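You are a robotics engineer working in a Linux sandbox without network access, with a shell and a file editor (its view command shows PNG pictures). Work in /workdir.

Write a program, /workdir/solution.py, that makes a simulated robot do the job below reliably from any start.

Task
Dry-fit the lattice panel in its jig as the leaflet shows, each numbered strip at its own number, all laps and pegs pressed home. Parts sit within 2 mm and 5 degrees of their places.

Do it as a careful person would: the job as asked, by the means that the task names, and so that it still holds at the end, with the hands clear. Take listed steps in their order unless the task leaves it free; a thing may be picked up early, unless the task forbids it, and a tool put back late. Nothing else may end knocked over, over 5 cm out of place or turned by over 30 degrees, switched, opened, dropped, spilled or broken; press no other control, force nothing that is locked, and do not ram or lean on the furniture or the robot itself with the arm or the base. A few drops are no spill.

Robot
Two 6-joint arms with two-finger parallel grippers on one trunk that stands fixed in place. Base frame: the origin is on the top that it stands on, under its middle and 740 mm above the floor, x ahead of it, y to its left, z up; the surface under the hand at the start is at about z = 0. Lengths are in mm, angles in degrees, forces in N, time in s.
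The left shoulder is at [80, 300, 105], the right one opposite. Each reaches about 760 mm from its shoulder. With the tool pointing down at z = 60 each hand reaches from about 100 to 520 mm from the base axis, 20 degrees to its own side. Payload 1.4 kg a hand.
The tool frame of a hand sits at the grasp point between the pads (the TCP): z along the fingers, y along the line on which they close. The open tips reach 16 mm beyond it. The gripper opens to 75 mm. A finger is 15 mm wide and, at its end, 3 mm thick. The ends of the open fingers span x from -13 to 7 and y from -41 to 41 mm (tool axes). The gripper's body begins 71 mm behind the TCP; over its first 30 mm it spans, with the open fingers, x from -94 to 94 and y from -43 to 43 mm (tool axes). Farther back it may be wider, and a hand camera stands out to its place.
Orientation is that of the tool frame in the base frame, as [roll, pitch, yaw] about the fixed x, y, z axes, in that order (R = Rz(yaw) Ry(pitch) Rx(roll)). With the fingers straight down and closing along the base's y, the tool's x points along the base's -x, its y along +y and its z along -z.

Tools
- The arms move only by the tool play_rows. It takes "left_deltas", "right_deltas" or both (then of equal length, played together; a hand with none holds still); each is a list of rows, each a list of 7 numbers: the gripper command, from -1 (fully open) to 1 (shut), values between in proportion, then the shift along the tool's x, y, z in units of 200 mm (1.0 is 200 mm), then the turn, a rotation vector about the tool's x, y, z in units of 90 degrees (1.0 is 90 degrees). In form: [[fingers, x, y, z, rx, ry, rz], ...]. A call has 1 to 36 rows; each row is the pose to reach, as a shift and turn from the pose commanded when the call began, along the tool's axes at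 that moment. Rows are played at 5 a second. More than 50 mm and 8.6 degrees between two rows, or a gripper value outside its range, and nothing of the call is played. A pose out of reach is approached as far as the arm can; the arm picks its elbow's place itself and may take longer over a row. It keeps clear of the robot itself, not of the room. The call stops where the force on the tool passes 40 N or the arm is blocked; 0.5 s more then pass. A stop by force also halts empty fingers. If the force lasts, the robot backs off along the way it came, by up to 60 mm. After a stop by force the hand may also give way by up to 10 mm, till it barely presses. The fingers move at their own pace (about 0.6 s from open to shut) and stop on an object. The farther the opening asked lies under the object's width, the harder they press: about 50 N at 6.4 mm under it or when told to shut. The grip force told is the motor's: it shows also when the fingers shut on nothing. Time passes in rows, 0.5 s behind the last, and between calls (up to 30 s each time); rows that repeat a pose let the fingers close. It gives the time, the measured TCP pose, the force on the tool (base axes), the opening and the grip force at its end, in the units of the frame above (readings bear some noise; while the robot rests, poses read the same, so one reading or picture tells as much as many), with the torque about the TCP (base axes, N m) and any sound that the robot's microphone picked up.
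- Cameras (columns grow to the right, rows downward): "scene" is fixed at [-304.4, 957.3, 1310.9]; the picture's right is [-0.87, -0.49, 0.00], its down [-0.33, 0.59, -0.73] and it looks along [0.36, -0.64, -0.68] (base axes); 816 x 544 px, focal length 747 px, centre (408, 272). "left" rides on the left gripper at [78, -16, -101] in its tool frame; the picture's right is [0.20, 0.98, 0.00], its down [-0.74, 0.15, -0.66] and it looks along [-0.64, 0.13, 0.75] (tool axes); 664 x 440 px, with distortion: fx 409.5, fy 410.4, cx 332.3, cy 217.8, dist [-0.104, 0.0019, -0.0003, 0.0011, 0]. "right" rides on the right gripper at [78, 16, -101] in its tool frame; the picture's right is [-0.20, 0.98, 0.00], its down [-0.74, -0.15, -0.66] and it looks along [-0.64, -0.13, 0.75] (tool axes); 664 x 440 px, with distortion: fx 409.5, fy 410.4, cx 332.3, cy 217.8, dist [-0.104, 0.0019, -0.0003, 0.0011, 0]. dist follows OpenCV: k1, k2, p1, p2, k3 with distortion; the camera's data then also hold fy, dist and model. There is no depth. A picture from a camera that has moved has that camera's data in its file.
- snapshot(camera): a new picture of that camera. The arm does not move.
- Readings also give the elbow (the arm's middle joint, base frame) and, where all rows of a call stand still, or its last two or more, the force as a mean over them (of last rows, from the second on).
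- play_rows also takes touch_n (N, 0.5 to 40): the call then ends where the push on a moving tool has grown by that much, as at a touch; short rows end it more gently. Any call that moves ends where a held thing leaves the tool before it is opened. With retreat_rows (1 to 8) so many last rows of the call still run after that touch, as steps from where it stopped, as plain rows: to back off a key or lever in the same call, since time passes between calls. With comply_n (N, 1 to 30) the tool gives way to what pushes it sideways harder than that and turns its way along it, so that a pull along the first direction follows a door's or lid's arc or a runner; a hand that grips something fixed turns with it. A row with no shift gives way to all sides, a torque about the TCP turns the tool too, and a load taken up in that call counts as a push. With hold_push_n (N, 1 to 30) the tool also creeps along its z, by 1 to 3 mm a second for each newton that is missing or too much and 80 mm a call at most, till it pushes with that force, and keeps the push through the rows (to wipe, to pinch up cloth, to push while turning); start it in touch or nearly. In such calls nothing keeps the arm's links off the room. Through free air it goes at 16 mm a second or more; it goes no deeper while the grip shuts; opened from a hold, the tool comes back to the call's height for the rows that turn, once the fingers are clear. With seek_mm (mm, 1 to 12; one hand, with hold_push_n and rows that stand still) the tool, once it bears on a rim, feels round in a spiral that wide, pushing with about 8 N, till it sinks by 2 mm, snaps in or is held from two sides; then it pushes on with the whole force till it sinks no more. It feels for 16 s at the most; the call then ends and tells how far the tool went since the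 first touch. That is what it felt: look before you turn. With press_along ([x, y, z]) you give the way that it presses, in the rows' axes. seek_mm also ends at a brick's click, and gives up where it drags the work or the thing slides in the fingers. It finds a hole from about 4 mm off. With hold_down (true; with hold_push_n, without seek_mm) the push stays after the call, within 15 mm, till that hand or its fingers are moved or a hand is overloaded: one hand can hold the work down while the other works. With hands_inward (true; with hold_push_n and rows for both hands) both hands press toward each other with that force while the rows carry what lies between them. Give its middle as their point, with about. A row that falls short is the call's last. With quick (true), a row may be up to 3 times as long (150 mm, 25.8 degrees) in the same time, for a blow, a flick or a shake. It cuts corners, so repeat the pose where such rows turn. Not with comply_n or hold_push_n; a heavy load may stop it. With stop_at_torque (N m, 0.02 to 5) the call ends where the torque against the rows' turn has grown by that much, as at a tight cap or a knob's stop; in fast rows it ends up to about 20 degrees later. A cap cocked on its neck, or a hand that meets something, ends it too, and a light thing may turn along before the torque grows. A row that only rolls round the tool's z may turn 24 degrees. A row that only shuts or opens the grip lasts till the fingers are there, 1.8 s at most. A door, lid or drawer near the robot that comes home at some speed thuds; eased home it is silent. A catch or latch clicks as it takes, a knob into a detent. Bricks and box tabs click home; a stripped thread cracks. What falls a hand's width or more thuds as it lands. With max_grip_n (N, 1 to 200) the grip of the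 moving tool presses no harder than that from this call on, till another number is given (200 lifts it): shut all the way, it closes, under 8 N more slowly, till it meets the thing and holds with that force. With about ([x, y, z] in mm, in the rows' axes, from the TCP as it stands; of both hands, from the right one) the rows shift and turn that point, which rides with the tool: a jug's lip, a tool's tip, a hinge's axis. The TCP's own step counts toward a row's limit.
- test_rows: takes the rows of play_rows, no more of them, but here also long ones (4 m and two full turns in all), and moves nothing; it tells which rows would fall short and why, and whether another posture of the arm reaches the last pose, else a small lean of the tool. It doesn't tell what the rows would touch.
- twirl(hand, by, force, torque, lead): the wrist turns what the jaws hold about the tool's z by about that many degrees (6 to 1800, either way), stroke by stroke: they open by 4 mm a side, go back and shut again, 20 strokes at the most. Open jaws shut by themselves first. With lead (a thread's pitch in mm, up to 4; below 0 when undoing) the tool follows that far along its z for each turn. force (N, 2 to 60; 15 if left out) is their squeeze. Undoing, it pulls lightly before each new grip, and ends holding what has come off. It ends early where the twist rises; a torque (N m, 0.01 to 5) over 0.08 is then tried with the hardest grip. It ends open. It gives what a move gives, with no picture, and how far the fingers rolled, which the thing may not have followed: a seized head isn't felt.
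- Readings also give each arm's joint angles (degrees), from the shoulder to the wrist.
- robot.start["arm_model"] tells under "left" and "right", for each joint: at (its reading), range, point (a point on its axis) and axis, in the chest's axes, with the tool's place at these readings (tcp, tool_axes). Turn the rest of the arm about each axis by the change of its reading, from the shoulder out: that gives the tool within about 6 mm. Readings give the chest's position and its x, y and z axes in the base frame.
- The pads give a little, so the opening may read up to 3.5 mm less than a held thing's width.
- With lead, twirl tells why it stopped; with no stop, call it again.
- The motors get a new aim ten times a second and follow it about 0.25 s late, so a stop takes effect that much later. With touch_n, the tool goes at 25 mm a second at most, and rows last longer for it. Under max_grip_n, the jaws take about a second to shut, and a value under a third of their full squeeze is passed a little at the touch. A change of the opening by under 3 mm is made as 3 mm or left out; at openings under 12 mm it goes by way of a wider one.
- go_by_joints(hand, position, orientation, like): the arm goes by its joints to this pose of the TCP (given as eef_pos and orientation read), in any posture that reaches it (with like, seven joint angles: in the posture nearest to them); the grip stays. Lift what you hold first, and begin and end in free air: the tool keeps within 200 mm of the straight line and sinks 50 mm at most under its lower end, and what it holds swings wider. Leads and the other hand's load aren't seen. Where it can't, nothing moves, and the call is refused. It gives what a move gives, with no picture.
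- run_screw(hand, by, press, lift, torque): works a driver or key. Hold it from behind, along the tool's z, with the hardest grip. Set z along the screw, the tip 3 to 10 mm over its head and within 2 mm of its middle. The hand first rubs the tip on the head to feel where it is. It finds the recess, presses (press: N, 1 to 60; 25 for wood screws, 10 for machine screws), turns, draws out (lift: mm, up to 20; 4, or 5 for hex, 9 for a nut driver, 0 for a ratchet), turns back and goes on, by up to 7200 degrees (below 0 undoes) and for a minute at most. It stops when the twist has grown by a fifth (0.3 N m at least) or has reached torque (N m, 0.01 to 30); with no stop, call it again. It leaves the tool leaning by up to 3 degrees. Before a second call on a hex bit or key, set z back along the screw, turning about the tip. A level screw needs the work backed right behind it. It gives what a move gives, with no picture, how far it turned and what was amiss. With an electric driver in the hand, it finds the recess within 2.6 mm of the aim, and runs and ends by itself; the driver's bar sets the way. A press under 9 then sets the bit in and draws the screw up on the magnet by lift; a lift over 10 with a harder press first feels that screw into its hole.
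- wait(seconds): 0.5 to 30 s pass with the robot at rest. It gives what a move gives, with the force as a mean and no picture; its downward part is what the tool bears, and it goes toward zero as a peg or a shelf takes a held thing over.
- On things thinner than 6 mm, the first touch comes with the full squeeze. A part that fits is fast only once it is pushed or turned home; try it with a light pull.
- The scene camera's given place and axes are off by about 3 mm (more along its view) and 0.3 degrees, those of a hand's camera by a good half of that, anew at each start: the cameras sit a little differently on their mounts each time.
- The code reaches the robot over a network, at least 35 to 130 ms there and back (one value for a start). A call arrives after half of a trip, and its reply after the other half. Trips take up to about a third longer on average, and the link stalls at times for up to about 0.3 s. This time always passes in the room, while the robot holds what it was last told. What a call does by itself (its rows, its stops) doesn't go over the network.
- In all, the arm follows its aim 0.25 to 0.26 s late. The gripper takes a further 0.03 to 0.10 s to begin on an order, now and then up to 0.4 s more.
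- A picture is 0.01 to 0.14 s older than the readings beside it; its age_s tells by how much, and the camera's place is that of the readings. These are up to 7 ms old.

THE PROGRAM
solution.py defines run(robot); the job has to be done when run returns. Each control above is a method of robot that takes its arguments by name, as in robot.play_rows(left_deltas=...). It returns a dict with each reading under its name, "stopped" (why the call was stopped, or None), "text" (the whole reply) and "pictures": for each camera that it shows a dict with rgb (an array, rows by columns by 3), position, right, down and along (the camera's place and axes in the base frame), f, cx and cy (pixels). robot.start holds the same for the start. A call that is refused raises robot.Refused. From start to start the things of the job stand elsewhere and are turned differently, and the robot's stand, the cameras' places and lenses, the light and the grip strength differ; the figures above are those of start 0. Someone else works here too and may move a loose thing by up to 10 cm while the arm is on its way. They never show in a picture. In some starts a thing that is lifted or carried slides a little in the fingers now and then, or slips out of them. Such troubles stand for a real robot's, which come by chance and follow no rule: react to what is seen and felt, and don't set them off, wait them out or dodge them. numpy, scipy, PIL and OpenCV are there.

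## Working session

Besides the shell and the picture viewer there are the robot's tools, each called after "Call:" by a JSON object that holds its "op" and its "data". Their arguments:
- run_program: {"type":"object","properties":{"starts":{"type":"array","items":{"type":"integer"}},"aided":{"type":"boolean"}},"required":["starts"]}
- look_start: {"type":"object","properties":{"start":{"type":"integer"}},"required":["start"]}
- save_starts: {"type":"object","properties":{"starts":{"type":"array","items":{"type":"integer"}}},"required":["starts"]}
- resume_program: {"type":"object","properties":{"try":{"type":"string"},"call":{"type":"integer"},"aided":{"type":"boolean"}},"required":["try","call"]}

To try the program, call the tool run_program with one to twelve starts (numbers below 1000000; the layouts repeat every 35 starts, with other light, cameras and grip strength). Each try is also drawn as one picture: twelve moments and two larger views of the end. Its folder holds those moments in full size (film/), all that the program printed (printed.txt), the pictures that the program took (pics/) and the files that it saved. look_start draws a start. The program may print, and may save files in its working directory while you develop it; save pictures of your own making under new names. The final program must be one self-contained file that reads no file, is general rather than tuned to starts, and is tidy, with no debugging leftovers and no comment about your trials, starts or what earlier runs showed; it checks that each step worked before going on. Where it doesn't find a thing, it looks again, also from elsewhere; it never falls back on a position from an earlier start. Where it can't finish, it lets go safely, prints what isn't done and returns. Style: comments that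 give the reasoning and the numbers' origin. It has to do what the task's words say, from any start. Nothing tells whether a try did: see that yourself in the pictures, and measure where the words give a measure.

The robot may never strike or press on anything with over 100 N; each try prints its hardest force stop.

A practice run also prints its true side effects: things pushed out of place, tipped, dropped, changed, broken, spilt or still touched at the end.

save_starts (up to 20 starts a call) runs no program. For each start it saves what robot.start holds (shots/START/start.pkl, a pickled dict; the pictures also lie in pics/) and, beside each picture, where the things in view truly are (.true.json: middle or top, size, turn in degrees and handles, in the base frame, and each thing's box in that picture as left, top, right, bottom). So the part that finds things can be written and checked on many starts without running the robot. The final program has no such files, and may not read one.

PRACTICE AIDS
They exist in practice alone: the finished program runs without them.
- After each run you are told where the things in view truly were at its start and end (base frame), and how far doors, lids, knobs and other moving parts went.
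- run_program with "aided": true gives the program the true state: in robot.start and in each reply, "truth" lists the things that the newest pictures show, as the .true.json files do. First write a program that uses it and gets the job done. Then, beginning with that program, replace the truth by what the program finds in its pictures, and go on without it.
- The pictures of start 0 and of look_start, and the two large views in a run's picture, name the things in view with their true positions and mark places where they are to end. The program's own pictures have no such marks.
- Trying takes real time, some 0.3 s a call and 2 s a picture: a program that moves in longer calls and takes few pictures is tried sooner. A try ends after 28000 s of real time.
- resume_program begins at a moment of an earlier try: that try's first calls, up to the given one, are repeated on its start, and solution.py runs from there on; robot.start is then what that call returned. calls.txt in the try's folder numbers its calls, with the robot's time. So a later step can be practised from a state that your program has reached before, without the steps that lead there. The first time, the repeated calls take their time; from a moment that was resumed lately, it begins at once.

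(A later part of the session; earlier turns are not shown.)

Call:
{"op": "run_program", "data": {"starts": [20,24,25,26,27,28,29,30,31,32,33,34]}}

```text
start 20: the program ran to its end; ended at 1382 s after 730 calls; force stops 0; side effects: none; picture: runs/034_start20/film.png
truly, at the start (base frame, mm): frame stile middle [374.0, -453.0, 8.0], turned -173.0 degrees; frame rail middle [393.0, -648.0, 8.0], turned -96.0 degrees; frame stile middle [468.0, -527.0, 8.0], turned 178.0 degrees; frame rail middle [528.0, -652.0, 8.0], turned -46.0 degrees; numbered cross strip middle [101.0, 98.0, 9.0], turned 88.0 degrees; numbered cross strip middle [253.0, 105.0, 16.0], turned -90.0 degrees; numbered cross strip middle [306.0, 189.0, 9.0], turned -4.0 degrees; numbered cross strip middle [335.0, 105.0, 16.0], turned -90.0 degrees; numbered cross strip middle [376.0, 105.0, 16.0], turned -90.0 degrees; numbered cross strip middle [417.0, 105.0, 16.0], turned -90.0 degrees; numbered cross strip middle [458.0, 105.0, 16.0], turned -90.0 degrees; long notched strip middle [461.0, -185.0, 16.0], turned -90.0 degrees; long notched strip middle [499.0, -185.0, 16.0], turned -90.0 degrees; corner peg middle [267.0, 220.0, 23.0], turned -90.0 degrees; corner peg middle [312.0, 220.0, 23.0], turned -90.0 degrees; corner peg middle [357.0, 220.0, 23.0], turned -90.0 degrees
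truly, at the end (base frame, mm): frame stile middle [377.0, -185.0, 20.0], turned 90.0 degrees; frame rail middle [310.0, -342.0, 20.0], turned 0.0 degrees; frame stile middle [243.0, -185.0, 20.0], turned -90.0 degrees; frame rail middle [310.0, -28.0, 20.0], turned 180.0 degrees; numbered cross strip middle [310.0, -186.0, 21.0], turned 0.0 degrees; numbered cross strip middle [310.0, -78.0, 21.0], turned 180.0 degrees; numbered cross strip middle [310.0, -258.0, 21.0], turned 180.0 degrees; numbered cross strip middle [310.0, -150.0, 21.0], turned 180.0 degrees; numbered cross strip middle [310.0, -294.0, 21.0], turned 180.0 degrees; numbered cross strip middle [310.0, -114.0, 21.0], turned 0.0 degrees; numbered cross strip middle [310.0, -222.0, 21.0], turned 180.0 degrees; long notched strip middle [328.0, -185.0, 21.0], turned -90.0 degrees; long notched strip middle [292.0, -185.0, 21.0], turned -90.0 degrees; corner peg middle [376.0, -342.0, 30.0], turned -130.0 degrees; corner peg middle [242.0, -342.0, 30.0], turned 135.0 degrees; corner peg middle [376.0, -29.0, 30.0], turned -121.0 degrees
    391 tamped peg 0 -0.84
    402 tamped peg 0 -0.41
END calls 730 pics 100 cpu 78

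start 24: the program ran to its end; ended at 1401 s after 717 calls; force stops 0; side effects: none; picture: runs/034_start24/film.png
truly, at the start (base frame, mm): frame stile middle [395.0, -290.0, 8.0], turned -4.0 degrees; frame rail middle [135.0, -456.0, 8.0], turned 68.0 degrees; frame stile middle [470.0, -372.0, 8.0], turned 3.0 degrees; frame rail middle [528.0, -497.0, 8.0], turned 151.0 degrees; numbered cross strip middle [88.0, 94.0, 9.0], turned 144.0 degrees; numbered cross strip middle [253.0, 255.0, 16.0], turned -90.0 degrees; numbered cross strip middle [294.0, 255.0, 16.0], turned -90.0 degrees; numbered cross strip middle [335.0, 255.0, 16.0], turned -90.0 degrees; numbered cross strip middle [376.0, 255.0, 16.0], turned -90.0 degrees; numbered cross strip middle [417.0, 255.0, 16.0], turned -90.0 degrees; numbered cross strip middle [458.0, 255.0, 16.0], turned -90.0 degrees; long notched strip middle [461.0, -35.0, 16.0], turned -90.0 degrees; long notched strip middle [499.0, -35.0, 16.0], turned -90.0 degrees; corner peg middle [267.0, 370.0, 23.0], turned -90.0 degrees; corner peg middle [312.0, 370.0, 23.0], turned -90.0 degrees; corner peg middle [357.0, 370.0, 23.0], turned -90.0 degrees
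truly, at the end (base frame, mm): frame stile middle [377.0, -35.0, 20.0], turned 90.0 degrees; frame rail middle [310.0, -192.0, 20.0], turned 0.0 degrees; frame stile middle [243.0, -35.0, 20.0], turned -90.0 degrees; frame rail middle [311.0, 122.0, 20.0], turned -180.0 degrees; numbered cross strip middle [311.0, -36.0, 21.0], turned 0.0 degrees; numbered cross strip middle [311.0, 72.0, 21.0], turned 0.0 degrees; numbered cross strip middle [310.0, -108.0, 21.0], turned 0.0 degrees; numbered cross strip middle [310.0, 0.0, 21.0], turned 0.0 degrees; numbered cross strip middle [310.0, -144.0, 21.0], turned 0.0 degrees; numbered cross strip middle [311.0, 36.0, 21.0], turned 0.0 degrees; numbered cross strip middle [310.0, -72.0, 21.0], turned 0.0 degrees; long notched strip middle [328.0, -36.0, 21.0], turned -90.0 degrees; long notched strip middle [292.0, -36.0, 21.0], turned -90.0 degrees; corner peg middle [243.0, 122.0, 30.0], turned -148.0 degrees; corner peg middle [243.0, -192.0, 30.0], turned -168.0 degrees; corner peg middle [377.0, -192.0, 30.0], turned -119.0 degrees
    413 tamped peg 0 -0.38
END calls 717 pics 95 cpu 64

start 25: the program ran to its end; ended at 1415 s after 705 calls; force stops 0; side effects: none; picture: runs/034_start25/film.png
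truly, at the start (base frame, mm): frame stile middle [310.0, -421.0, 8.0], turned -2.0 degrees; frame rail middle [319.0, -635.0, 8.0], turned 1.0 degrees; frame stile middle [371.0, -483.0, 8.0], turned 0.0 degrees; frame rail middle [500.0, -657.0, 8.0], turned 153.0 degrees; numbered cross strip middle [109.0, 121.0, 9.0], turned 56.0 degrees; numbered cross strip middle [253.0, 105.0, 16.0], turned -90.0 degrees; numbered cross strip middle [335.0, 105.0, 16.0], turned -90.0 degrees; numbered cross strip middle [376.0, 105.0, 16.0], turned -90.0 degrees; numbered cross strip middle [417.0, 105.0, 16.0], turned -90.0 degrees; numbered cross strip middle [458.0, 105.0, 16.0], turned -90.0 degrees; long notched strip middle [461.0, -185.0, 16.0], turned -90.0 degrees; long notched strip middle [499.0, -185.0, 16.0], turned -90.0 degrees; corner peg middle [267.0, 220.0, 23.0], turned -90.0 degrees; corner peg middle [312.0, 220.0, 23.0], turned -90.0 degrees; corner peg middle [357.0, 220.0, 23.0], turned -90.0 degrees; corner peg middle [402.0, 220.0, 23.0], turned -90.0 degrees
truly, at the end (base frame, mm): frame stile middle [377.0, -185.0, 20.0], turned 90.0 degrees; frame rail middle [310.0, -342.0, 20.0], turned 0.0 degrees; frame stile middle [243.0, -185.0, 20.0], turned -90.0 degrees; frame rail middle [309.0, -28.0, 20.0], turned 180.0 degrees; numbered cross strip middle [310.0, -185.0, 21.0], turned 0.0 degrees; numbered cross strip middle [310.0, -77.0, 21.0], turned 0.0 degrees; numbered cross strip middle [310.0, -257.0, 21.0], turned 180.0 degrees; numbered cross strip middle [310.0, -149.0, 21.0], turned 180.0 degrees; numbered cross strip middle [310.0, -293.0, 21.0], turned 180.0 degrees; numbered cross strip middle [310.0, -113.0, 21.0], turned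 0.0 degrees; numbered cross strip middle [310.0, -221.0, 21.0], turned 180.0 degrees; long notched strip middle [328.0, -185.0, 21.0], turned -90.0 degrees; long notched strip middle [292.0, -185.0, 21.0], turned -90.0 degrees; corner peg middle [377.0, -342.0, 30.0], turned -144.0 degrees; corner peg middle [376.0, -28.0, 30.0], turned -130.0 degrees; corner peg middle [243.0, -28.0, 30.0], turned -140.0 degrees
    380 tamped peg 0 -0.15
END calls 705 pics 94 cpu 90

start 26: the program ran to its end; ended at 1428 s after 715 calls; force stops 0; side effects: none; picture: runs/034_start26/film.png
truly, at the start (base frame, mm): frame stile middle [267.0, -426.0, 8.0], turned 2.0 degrees; frame rail middle [244.0, -567.0, 8.0], turned 2.0 degrees; frame stile middle [110.0, -496.0, 8.0], turned -179.0 degrees; frame rail middle [483.0, -644.0, 8.0], turned -173.0 degrees; numbered cross strip middle [90.0, 75.0, 9.0], turned -104.0 degrees; numbered cross strip middle [253.0, 105.0, 16.0], turned -90.0 degrees; numbered cross strip middle [294.0, 105.0, 16.0], turned -90.0 degrees; numbered cross strip middle [335.0, 105.0, 16.0], turned -90.0 degrees; numbered cross strip middle [376.0, 105.0, 16.0], turned -90.0 degrees; numbered cross strip middle [417.0, 105.0, 16.0], turned -90.0 degrees; numbered cross strip middle [458.0, 105.0, 16.0], turned -90.0 degrees; long notched strip middle [461.0, -185.0, 16.0], turned -90.0 degrees; long notched strip middle [499.0, -185.0, 16.0], turned -90.0 degrees; corner peg middle [267.0, 220.0, 23.0], turned -90.0 degrees; corner peg middle [312.0, 220.0, 23.0], turned -90.0 degrees; corner peg middle [357.0, 220.0, 23.0], turned -90.0 degrees
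truly, at the end (base frame, mm): frame stile middle [243.0, -185.0, 20.0], turned -90.0 degrees; frame rail middle [310.0, -342.0, 20.0], turned 0.0 degrees; frame stile middle [377.0, -185.0, 20.0], turned 90.0 degrees; frame rail middle [311.0, -28.0, 20.0], turned 180.0 degrees; numbered cross strip middle [310.0, -185.0, 21.0], turned 180.0 degrees; numbered cross strip middle [311.0, -77.0, 21.0], turned 0.0 degrees; numbered cross strip middle [310.0, -257.0, 21.0], turned 180.0 degrees; numbered cross strip middle [310.0, -149.0, 21.0], turned 180.0 degrees; numbered cross strip middle [310.0, -293.0, 21.0], turned 180.0 degrees; numbered cross strip middle [311.0, -113.0, 21.0], turned 0.0 degrees; numbered cross strip middle [310.0, -221.0, 21.0], turned 180.0 degrees; long notched strip middle [328.0, -185.0, 21.0], turned -90.0 degrees; long notched strip middle [292.0, -184.0, 21.0], turned -90.0 degrees; corner peg middle [243.0, -27.0, 30.0], turned -141.0 degrees; hold-down arm middle [255.0, 488.0, 16.0], turned -90.0 degrees; hold-down arm middle [255.0, 548.0, 16.0], turned -90.0 degrees
Setback: the rail is not where it was.
    402 tamped peg 0 -3.62
    413 tamped peg 0 -4.06
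END calls 715 pics 97 cpu 87

start 27: the program ran to its end; ended at 1465 s after 752 calls; force stops 0; side effects: none; picture: runs/034_start27/film.png
truly, at the start (base frame, mm): frame stile middle [330.0, -131.0, 8.0], turned -4.0 degrees; frame rail middle [189.0, -345.0, 8.0], turned 64.0 degrees; frame stile middle [360.0, -196.0, 8.0], turned 2.0 degrees; frame rail middle [491.0, -314.0, 8.0], turned 21.0 degrees; numbered cross strip middle [156.0, 522.0, 9.0], turned -162.0 degrees; numbered cross strip middle [253.0, 405.0, 16.0], turned -90.0 degrees; numbered cross strip middle [311.0, 322.0, 9.0], turned 8.0 degrees; numbered cross strip middle [335.0, 405.0, 16.0], turned -90.0 degrees; numbered cross strip middle [376.0, 405.0, 16.0], turned -90.0 degrees; numbered cross strip middle [417.0, 405.0, 16.0], turned -90.0 degrees; numbered cross strip middle [458.0, 405.0, 16.0], turned -90.0 degrees; long notched strip middle [461.0, 115.0, 16.0], turned -90.0 degrees; long notched strip middle [499.0, 115.0, 16.0], turned -90.0 degrees; corner peg middle [267.0, 520.0, 23.0], turned -90.0 degrees; corner peg middle [312.0, 520.0, 23.0], turned -90.0 degrees; hold-down arm middle [255.0, 788.0, 16.0], turned -90.0 degrees
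truly, at the end (base frame, mm): frame stile middle [377.0, 115.0, 20.0], turned 90.0 degrees; frame rail middle [310.0, 272.0, 20.0], turned -180.0 degrees; frame stile middle [243.0, 115.0, 20.0], turned -90.0 degrees; frame rail middle [310.0, -42.0, 20.0], turned 0.0 degrees; numbered cross strip middle [310.0, 116.0, 21.0], turned 180.0 degrees; numbered cross strip middle [310.0, 224.0, 21.0], turned 180.0 degrees; numbered cross strip middle [310.0, 44.0, 21.0], turned 0.0 degrees; numbered cross strip middle [310.0, 152.0, 21.0], turned 180.0 degrees; numbered cross strip middle [310.0, 8.0, 21.0], turned -180.0 degrees; numbered cross strip middle [310.0, 188.0, 21.0], turned 0.0 degrees; numbered cross strip middle [310.0, 80.0, 21.0], turned 0.0 degrees; long notched strip middle [328.0, 115.0, 21.0], turned -90.0 degrees; long notched strip middle [292.0, 115.0, 21.0], turned -90.0 degrees; corner peg middle [377.0, -41.0, 30.0], turned 168.0 degrees; corner peg middle [242.0, -42.0, 30.0], turned 172.0 degrees; corner peg middle [243.0, 273.0, 30.0], turned -110.0 degrees
    416 tamped peg 0 -1.91
Trying again, as the long strip is stuck 12 mm over its place.
END calls 752 pics 99 cpu 65

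start 28: the program ran to its end; ended at 1696 s after 822 calls; force stops 0; side effects: none; picture: runs/034_start28/film.png
truly, at the start (base frame, mm): frame stile middle [272.0, -673.0, 8.0], turned -13.0 degrees; frame rail middle [179.0, -554.0, 8.0], turned -4.0 degrees; frame stile middle [487.0, -483.0, 8.0], turned 5.0 degrees; frame rail middle [493.0, -572.0, 8.0], turned 10.0 degrees; numbered cross strip middle [142.0, -20.0, 9.0], turned -156.0 degrees; numbered cross strip middle [253.0, 105.0, 16.0], turned -90.0 degrees; numbered cross strip middle [294.0, 105.0, 16.0], turned -90.0 degrees; numbered cross strip middle [335.0, 105.0, 16.0], turned -90.0 degrees; numbered cross strip middle [376.0, 105.0, 16.0], turned -90.0 degrees; numbered cross strip middle [417.0, 105.0, 16.0], turned -90.0 degrees; numbered cross strip middle [582.0, 70.0, 9.0], turned 173.0 degrees; long notched strip middle [461.0, -185.0, 16.0], turned -90.0 degrees; long notched strip middle [499.0, -185.0, 16.0], turned -90.0 degrees; corner peg middle [267.0, 220.0, 23.0], turned -90.0 degrees; corner peg middle [312.0, 220.0, 23.0], turned -90.0 degrees; corner peg middle [357.0, 220.0, 23.0], turned -90.0 degrees
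truly, at the end (base frame, mm): frame stile middle [243.0, -185.0, 20.0], turned -90.0 degrees; frame rail middle [310.0, -342.0, 20.0], turned 0.0 degrees; frame stile middle [377.0, -185.0, 20.0], turned 90.0 degrees; frame rail middle [309.0, -28.0, 20.0], turned 180.0 degrees; numbered cross strip middle [310.0, -186.0, 21.0], turned -180.0 degrees; numbered cross strip middle [310.0, -78.0, 21.0], turned 0.0 degrees; numbered cross strip middle [310.0, -258.0, 21.0], turned -180.0 degrees; numbered cross strip middle [310.0, -150.0, 21.0], turned -180.0 degrees; numbered cross strip middle [310.0, -294.0, 21.0], turned -180.0 degrees; numbered cross strip middle [310.0, -114.0, 21.0], turned 0.0 degrees; numbered cross strip middle [310.0, -222.0, 21.0], turned 0.0 degrees; long notched strip middle [328.0, -185.0, 21.0], turned -90.0 degrees; long notched strip middle [292.0, -185.0, 21.0], turned -90.0 degrees; corner peg middle [376.0, -343.0, 30.0], turned -154.0 degrees; corner peg middle [242.0, -342.0, 30.0], turned 150.0 degrees; corner peg middle [377.0, -28.0, 30.0], turned -122.0 degrees
    181 tamped stile -138.4 -0.61
Trying again, as the rail has caught on a stile.
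Trying again, as the rail has caught on a stile.
    502 tamped peg 0 -0.58
END calls 822 pics 113 cpu 76

start 29: the program ran to its end; ended at 1499 s after 759 calls; force stops 0; side effects: none; picture: runs/034_start29/film.png
truly, at the start (base frame, mm): frame stile middle [310.0, -380.0, 8.0], turned 0.0 degrees; frame rail middle [226.0, -571.0, 8.0], turned 156.0 degrees; frame stile middle [81.0, -450.0, 8.0], turned 0.0 degrees; frame rail middle [565.0, -546.0, 8.0], turned -125.0 degrees; numbered cross strip middle [162.0, 155.0, 16.0], turned -90.0 degrees; numbered cross strip middle [203.0, 155.0, 16.0], turned -90.0 degrees; numbered cross strip middle [268.0, 69.0, 9.0], turned 171.0 degrees; numbered cross strip middle [285.0, 155.0, 16.0], turned -90.0 degrees; numbered cross strip middle [326.0, 155.0, 16.0], turned -90.0 degrees; numbered cross strip middle [367.0, 155.0, 16.0], turned -90.0 degrees; numbered cross strip middle [408.0, 155.0, 16.0], turned -90.0 degrees; long notched strip middle [411.0, -135.0, 16.0], turned -90.0 degrees; long notched strip middle [449.0, -135.0, 16.0], turned -90.0 degrees; corner peg middle [217.0, 270.0, 23.0], turned -90.0 degrees; corner peg middle [262.0, 270.0, 23.0], turned -90.0 degrees; corner peg middle [307.0, 270.0, 23.0], turned -90.0 degrees
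truly, at the end (base frame, mm): frame stile middle [327.0, -135.0, 20.0], turned 90.0 degrees; frame rail middle [261.0, -292.0, 20.0], turned 0.0 degrees; frame stile middle [193.0, -135.0, 20.0], turned -90.0 degrees; frame rail middle [261.0, 22.0, 20.0], turned -180.0 degrees; numbered cross strip middle [261.0, -136.0, 21.0], turned -180.0 degrees; numbered cross strip middle [261.0, -28.0, 21.0], turned 0.0 degrees; numbered cross strip middle [261.0, -208.0, 21.0], turned -180.0 degrees; numbered cross strip middle [261.0, -100.0, 21.0], turned 0.0 degrees; numbered cross strip middle [261.0, -244.0, 21.0], turned -180.0 degrees; numbered cross strip middle [261.0, -64.0, 21.0], turned 0.0 degrees; numbered cross strip middle [261.0, -172.0, 21.0], turned -180.0 degrees; long notched strip middle [278.0, -135.0, 21.0], turned -90.0 degrees; long notched strip middle [243.0, -136.0, 21.0], turned -90.0 degrees; corner peg middle [194.0, 22.0, 30.0], turned -60.0 degrees; corner peg middle [328.0, 22.0, 30.0], turned -130.0 degrees; hold-down arm middle [205.0, 538.0, 16.0], turned -90.0 degrees
    435 tamped peg 0 -0.17
    448 tamped peg 0 -1.09
    461 tamped peg 0 -0.02
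END calls 759 pics 99 cpu 121

start 30: the program ran to its end; ended at 1320 s after 694 calls; force stops 0; side effects: none; picture: runs/034_start30/film.png
truly, at the start (base frame, mm): frame stile middle [351.0, -280.0, 8.0], turned -1.0 degrees; frame rail middle [317.0, -521.0, 8.0], turned -97.0 degrees; frame stile middle [356.0, -348.0, 8.0], turned 1.0 degrees; frame rail middle [610.0, -463.0, 8.0], turned 140.0 degrees; numbered cross strip middle [44.0, 94.0, 9.0], turned -10.0 degrees; numbered cross strip middle [253.0, 255.0, 16.0], turned -90.0 degrees; numbered cross strip middle [294.0, 255.0, 16.0], turned -90.0 degrees; numbered cross strip middle [335.0, 255.0, 16.0], turned -90.0 degrees; numbered cross strip middle [376.0, 255.0, 16.0], turned -90.0 degrees; numbered cross strip middle [421.0, 176.0, 9.0], turned 177.0 degrees; numbered cross strip middle [458.0, 255.0, 16.0], turned -90.0 degrees; long notched strip middle [461.0, -35.0, 16.0], turned -90.0 degrees; long notched strip middle [499.0, -35.0, 16.0], turned -90.0 degrees; corner peg middle [267.0, 370.0, 23.0], turned -90.0 degrees; corner peg middle [312.0, 370.0, 23.0], turned -90.0 degrees; corner peg middle [357.0, 370.0, 23.0], turned -90.0 degrees
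truly, at the end (base frame, mm): frame stile middle [377.0, -35.0, 20.0], turned 90.0 degrees; frame rail middle [311.0, -192.0, 20.0], turned 0.0 degrees; frame stile middle [243.0, -35.0, 20.0], turned -90.0 degrees; frame rail middle [310.0, 122.0, 20.0], turned 180.0 degrees; numbered cross strip middle [310.0, -36.0, 21.0], turned 0.0 degrees; numbered cross strip middle [310.0, 72.0, 21.0], turned 0.0 degrees; numbered cross strip middle [311.0, -108.0, 21.0], turned 0.0 degrees; numbered cross strip middle [310.0, 0.0, 21.0], turned 0.0 degrees; numbered cross strip middle [311.0, -144.0, 21.0], turned 0.0 degrees; numbered cross strip middle [310.0, 36.0, 21.0], turned -180.0 degrees; numbered cross strip middle [310.0, -72.0, 21.0], turned 0.0 degrees; long notched strip middle [328.0, -35.0, 21.0], turned -90.0 degrees; long notched strip middle [292.0, -36.0, 21.0], turned -90.0 degrees; corner peg middle [243.0, 122.0, 30.0], turned -147.0 degrees; corner peg middle [243.0, -192.0, 29.0], turned -145.0 degrees; corner peg middle [377.0, -192.0, 30.0], turned -119.0 degrees
    383 tamped peg 0 -0.66
    396 tamped peg 0 -1.14
END calls 694 pics 97 cpu 67

start 31: the program ran to its end; ended at 1479 s after 730 calls; force stops 0; side effects: none; picture: runs/034_start31/film.png
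truly, at the start (base frame, mm): frame stile middle [360.0, -380.0, 8.0], turned 0.0 degrees; frame rail middle [88.0, -468.0, 8.0], turned -3.0 degrees; frame stile middle [512.0, -479.0, 8.0], turned -1.0 degrees; frame rail middle [250.0, -621.0, 8.0], turned 154.0 degrees; numbered cross strip middle [76.0, 87.0, 9.0], turned 102.0 degrees; numbered cross strip middle [253.0, 155.0, 16.0], turned -90.0 degrees; numbered cross strip middle [294.0, 155.0, 16.0], turned -90.0 degrees; numbered cross strip middle [335.0, 155.0, 16.0], turned -90.0 degrees; numbered cross strip middle [376.0, 155.0, 16.0], turned -90.0 degrees; numbered cross strip middle [417.0, 155.0, 16.0], turned -90.0 degrees; numbered cross strip middle [458.0, 155.0, 16.0], turned -90.0 degrees; long notched strip middle [461.0, -135.0, 16.0], turned -90.0 degrees; long notched strip middle [499.0, -135.0, 16.0], turned -90.0 degrees; corner peg middle [267.0, 270.0, 23.0], turned -90.0 degrees; corner peg middle [312.0, 270.0, 23.0], turned -90.0 degrees; corner peg middle [357.0, 270.0, 23.0], turned -90.0 degrees
truly, at the end (base frame, mm): frame stile middle [377.0, -135.0, 20.0], turned 90.0 degrees; frame rail middle [310.0, -292.0, 20.0], turned 0.0 degrees; frame stile middle [243.0, -135.0, 20.0], turned -90.0 degrees; frame rail middle [309.0, 22.0, 20.0], turned 180.0 degrees; numbered cross strip middle [310.0, -135.0, 21.0], turned 0.0 degrees; numbered cross strip middle [309.0, -27.0, 21.0], turned 0.0 degrees; numbered cross strip middle [310.0, -207.0, 21.0], turned 180.0 degrees; numbered cross strip middle [309.0, -99.0, 21.0], turned 0.0 degrees; numbered cross strip middle [310.0, -243.0, 21.0], turned 180.0 degrees; numbered cross strip middle [309.0, -63.0, 21.0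], turned 0.0 degrees; numbered cross strip middle [310.0, -171.0, 21.0], turned 0.0 degrees; long notched strip middle [328.0, -135.0, 21.0], turned -90.0 degrees; long notched strip middle [292.0, -135.0, 21.0], turned -90.0 degrees; corner peg middle [376.0, -293.0, 30.0], turned -120.0 degrees; corner peg middle [376.0, 22.0, 30.0], turned -120.0 degrees; hold-down arm middle [255.0, 538.0, 16.0], turned -90.0 degrees
    403 tamped peg 0 -0.68
    414 tamped peg 0 0.08
END calls 730 pics 99 cpu 88

start 32: the program ran to its end; ended at 1535 s after 770 calls; force stops 0; side effects: none; picture: runs/034_start32/film.png
truly, at the start (base frame, mm): frame stile middle [417.0, -342.0, 8.0], turned 5.0 degrees; frame rail middle [122.0, -510.0, 8.0], turned 74.0 degrees; frame stile middle [515.0, -416.0, 8.0], turned -179.0 degrees; frame rail middle [308.0, -493.0, 8.0], turned -17.0 degrees; numbered cross strip middle [122.0, 205.0, 9.0], turned -89.0 degrees; numbered cross strip middle [253.0, 205.0, 16.0], turned -90.0 degrees; numbered cross strip middle [294.0, 205.0, 16.0], turned -90.0 degrees; numbered cross strip middle [335.0, 205.0, 16.0], turned -90.0 degrees; numbered cross strip middle [376.0, 205.0, 16.0], turned -90.0 degrees; numbered cross strip middle [417.0, 205.0, 16.0], turned -90.0 degrees; numbered cross strip middle [458.0, 205.0, 16.0], turned -90.0 degrees; long notched strip middle [434.0, -140.0, 9.0], turned -89.0 degrees; long notched strip middle [499.0, -85.0, 16.0], turned -90.0 degrees; corner peg middle [267.0, 320.0, 23.0], turned -90.0 degrees; corner peg middle [312.0, 320.0, 23.0], turned -90.0 degrees; corner peg middle [357.0, 320.0, 23.0], turned -90.0 degrees
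truly, at the end (base frame, mm): frame stile middle [377.0, -85.0, 20.0], turned 90.0 degrees; frame rail middle [309.0, 72.0, 20.0], turned 180.0 degrees; frame stile middle [243.0, -85.0, 20.0], turned -90.0 degrees; frame rail middle [309.0, -242.0, 20.0], turned 0.0 degrees; numbered cross strip middle [309.0, -86.0, 21.0], turned 180.0 degrees; numbered cross strip middle [309.0, 22.0, 21.0], turned 0.0 degrees; numbered cross strip middle [309.0, -158.0, 21.0], turned 0.0 degrees; numbered cross strip middle [309.0, -50.0, 21.0], turned 0.0 degrees; numbered cross strip middle [309.0, -194.0, 21.0], turned 180.0 degrees; numbered cross strip middle [309.0, -14.0, 21.0], turned 0.0 degrees; numbered cross strip middle [309.0, -122.0, 21.0], turned 0.0 degrees; long notched strip middle [291.0, -86.0, 21.0], turned -90.0 degrees; long notched strip middle [328.0, -85.0, 21.0], turned -90.0 degrees; corner peg middle [376.0, 72.0, 30.0], turned -130.0 degrees; hold-down arm middle [255.0, 588.0, 16.0], turned -90.0 degrees; star knob middle [360.0, 578.0, 12.0], turned -90.0 degrees
Setback: the right arm was stopped: stopped in row 5 (right hand): the held thing left the tool; the commanded pose is now the mea
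    158 DROPPED rail [  -1.81 -409.16   20.88   -0.25   -0.16  -16.59]
Trying again, as the rail has caught on a stile.
Trying again, as the rail has caught on a stile.
    472 tamped peg 0 -1.17
    483 tamped peg 0 -0.91
END calls 770 pics 104 cpu 114

start 33: the program ran to its end; ended at 1353 s after 712 calls; force stops 0; side effects: none; picture: runs/034_start33/film.png
truly, at the start (base frame, mm): frame stile middle [244.0, -125.0, 8.0], turned 173.0 degrees; frame rail middle [345.0, -339.0, 8.0], turned -3.0 degrees; frame stile middle [303.0, -202.0, 8.0], turned 2.0 degrees; frame rail middle [415.0, -283.0, 8.0], turned -1.0 degrees; numbered cross strip middle [135.0, 340.0, 9.0], turned 95.0 degrees; numbered cross strip middle [253.0, 405.0, 16.0], turned -90.0 degrees; numbered cross strip middle [294.0, 405.0, 16.0], turned -90.0 degrees; numbered cross strip middle [335.0, 405.0, 16.0], turned -90.0 degrees; numbered cross strip middle [376.0, 405.0, 16.0], turned -90.0 degrees; numbered cross strip middle [417.0, 405.0, 16.0], turned -90.0 degrees; numbered cross strip middle [458.0, 405.0, 16.0], turned -90.0 degrees; long notched strip middle [461.0, 115.0, 16.0], turned -90.0 degrees; long notched strip middle [499.0, 115.0, 16.0], turned -90.0 degrees; corner peg middle [267.0, 520.0, 23.0], turned -90.0 degrees; corner peg middle [312.0, 520.0, 23.0], turned -90.0 degrees; corner peg middle [357.0, 520.0, 23.0], turned -90.0 degrees
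truly, at the end (base frame, mm): frame stile middle [377.0, 115.0, 20.0], turned 90.0 degrees; frame rail middle [309.0, -42.0, 20.0], turned 0.0 degrees; frame stile middle [243.0, 115.0, 20.0], turned -90.0 degrees; frame rail middle [309.0, 272.0, 20.0], turned 180.0 degrees; numbered cross strip middle [309.0, 116.0, 21.0], turned 0.0 degrees; numbered cross strip middle [309.0, 224.0, 21.0], turned -180.0 degrees; numbered cross strip middle [309.0, 44.0, 21.0], turned -180.0 degrees; numbered cross strip middle [309.0, 152.0, 21.0], turned -180.0 degrees; numbered cross strip middle [309.0, 8.0, 21.0], turned -180.0 degrees; numbered cross strip middle [309.0, 188.0, 21.0], turned -180.0 degrees; numbered cross strip middle [309.0, 80.0, 21.0], turned -180.0 degrees; long notched strip middle [328.0, 115.0, 21.0], turned -90.0 degrees; long notched strip middle [291.0, 116.0, 21.0], turned -90.0 degrees; corner peg middle [377.0, -42.0, 30.0], turned 169.0 degrees; corner peg middle [376.0, 272.0, 30.0], turned -128.0 degrees; corner peg middle [242.0, 272.0, 30.0], turned -111.0 degrees
    424 tamped peg 0 -0.17
Setback: the left arm was stopped: at its reach.
END calls 712 pics 100 cpu 69

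start 34: the program ran to its end; ended at 1673 s after 840 calls; force stops 0; side effects: none; picture: runs/034_start34/film.png
truly, at the start (base frame, mm): frame stile middle [360.0, -330.0, 8.0], turned 0.0 degrees; frame rail middle [178.0, -456.0, 8.0], turned -103.0 degrees; frame stile middle [462.0, -584.0, 8.0], turned -164.0 degrees; frame rail middle [443.0, -429.0, 8.0], turned -171.0 degrees; numbered cross strip middle [120.0, 55.0, 9.0], turned 159.0 degrees; numbered cross strip middle [253.0, 205.0, 16.0], turned -90.0 degrees; numbered cross strip middle [294.0, 205.0, 16.0], turned -90.0 degrees; numbered cross strip middle [335.0, 205.0, 16.0], turned -90.0 degrees; numbered cross strip middle [376.0, 205.0, 16.0], turned -90.0 degrees; numbered cross strip middle [417.0, 205.0, 16.0], turned -90.0 degrees; numbered cross strip middle [458.0, 205.0, 16.0], turned -90.0 degrees; long notched strip middle [461.0, -85.0, 16.0], turned -90.0 degrees; long notched strip middle [499.0, -85.0, 16.0], turned -90.0 degrees; corner peg middle [267.0, 320.0, 23.0], turned -90.0 degrees; corner peg middle [312.0, 320.0, 23.0], turned -90.0 degrees; corner peg middle [357.0, 320.0, 23.0], turned -90.0 degrees
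truly, at the end (base frame, mm): frame stile middle [377.0, -85.0, 20.0], turned 90.0 degrees; frame rail middle [310.0, -242.0, 20.0], turned 0.0 degrees; frame stile middle [243.0, -85.0, 20.0], turned -90.0 degrees; frame rail middle [309.0, 72.0, 20.0], turned -180.0 degrees; numbered cross strip middle [310.0, -86.0, 21.0], turned 180.0 degrees; numbered cross strip middle [310.0, 22.0, 21.0], turned 0.0 degrees; numbered cross strip middle [310.0, -158.0, 21.0], turned 0.0 degrees; numbered cross strip middle [310.0, -50.0, 21.0], turned 0.0 degrees; numbered cross strip middle [310.0, -194.0, 21.0], turned 180.0 degrees; numbered cross strip middle [310.0, -14.0, 21.0], turned 0.0 degrees; numbered cross strip middle [310.0, -122.0, 21.0], turned 0.0 degrees; long notched strip middle [328.0, -85.0, 21.0], turned -90.0 degrees; long notched strip middle [292.0, -85.0, 21.0], turned -90.0 degrees; corner peg middle [376.0, 72.0, 30.0], turned -140.0 degrees; hold-down arm middle [255.0, 588.0, 16.0], turned -90.0 degrees; star knob middle [360.0, 578.0, 12.0], turned -90.0 degrees
Setback: the right arm was stopped: stopped in row 6 (right hand): the held thing left the tool; the commanded pose is now the mea
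    77 DROPPED stile [  51.32 -245.05   25.86   -0.1    -0.44    0.04]
Setback: the right arm was stopped: stopped in row 10 (right hand): the held thing left the tool; the commanded pose is now the me
    192 DROPPED rail [ 156.56 -240.46   66.45   -1.66    0.47 -173.17]
Setback: the left arm was stopped: stopped in row 19 (left hand): the held thing left the tool; the commanded pose is now the meas
    252 DROPPED peg [-172.87  104.31   36.46   -0.38   -0.21  -77.28]
Setback: the other hand did not get hold of the peg.
    527 tamped peg 0 -0.75
    538 tamped peg 0 -1.81
    551 tamped peg 0 -0.08
END calls 840 pics 116 cpu 146
```

```bash
cd /workdir && cp -r src tmp/src_ctx9 && wc -l src/*.py && cat dev/build.sh && ls runs | tail -20
```

```text
    72 src/a_geometry.py
   248 src/b_things.py
   230 src/c_vision.py
   409 src/d_arm.py
   226 src/e_finding.py
   179 src/f_planning.py
   363 src/g_workshop.py
   301 src/h_handling.py
   383 src/j_job.py
  2411 total
#!/bin/bash
# usage: dev/build.sh [dev files to append]  -> solution.py
cd /workdir; cat src/[a-z]_*.py "$@" > solution.py; python3 -m py_compile solution.py && rm -rf __pycache__
031_start21
031_start23
031_start4
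032_start21
033_start14
033_start19
033_start21
033_start23
034_start20
034_start24
034_start25
034_start26
034_start27
034_start28
034_start29
034_start30
034_start31
034_start32
034_start33
034_start34
```

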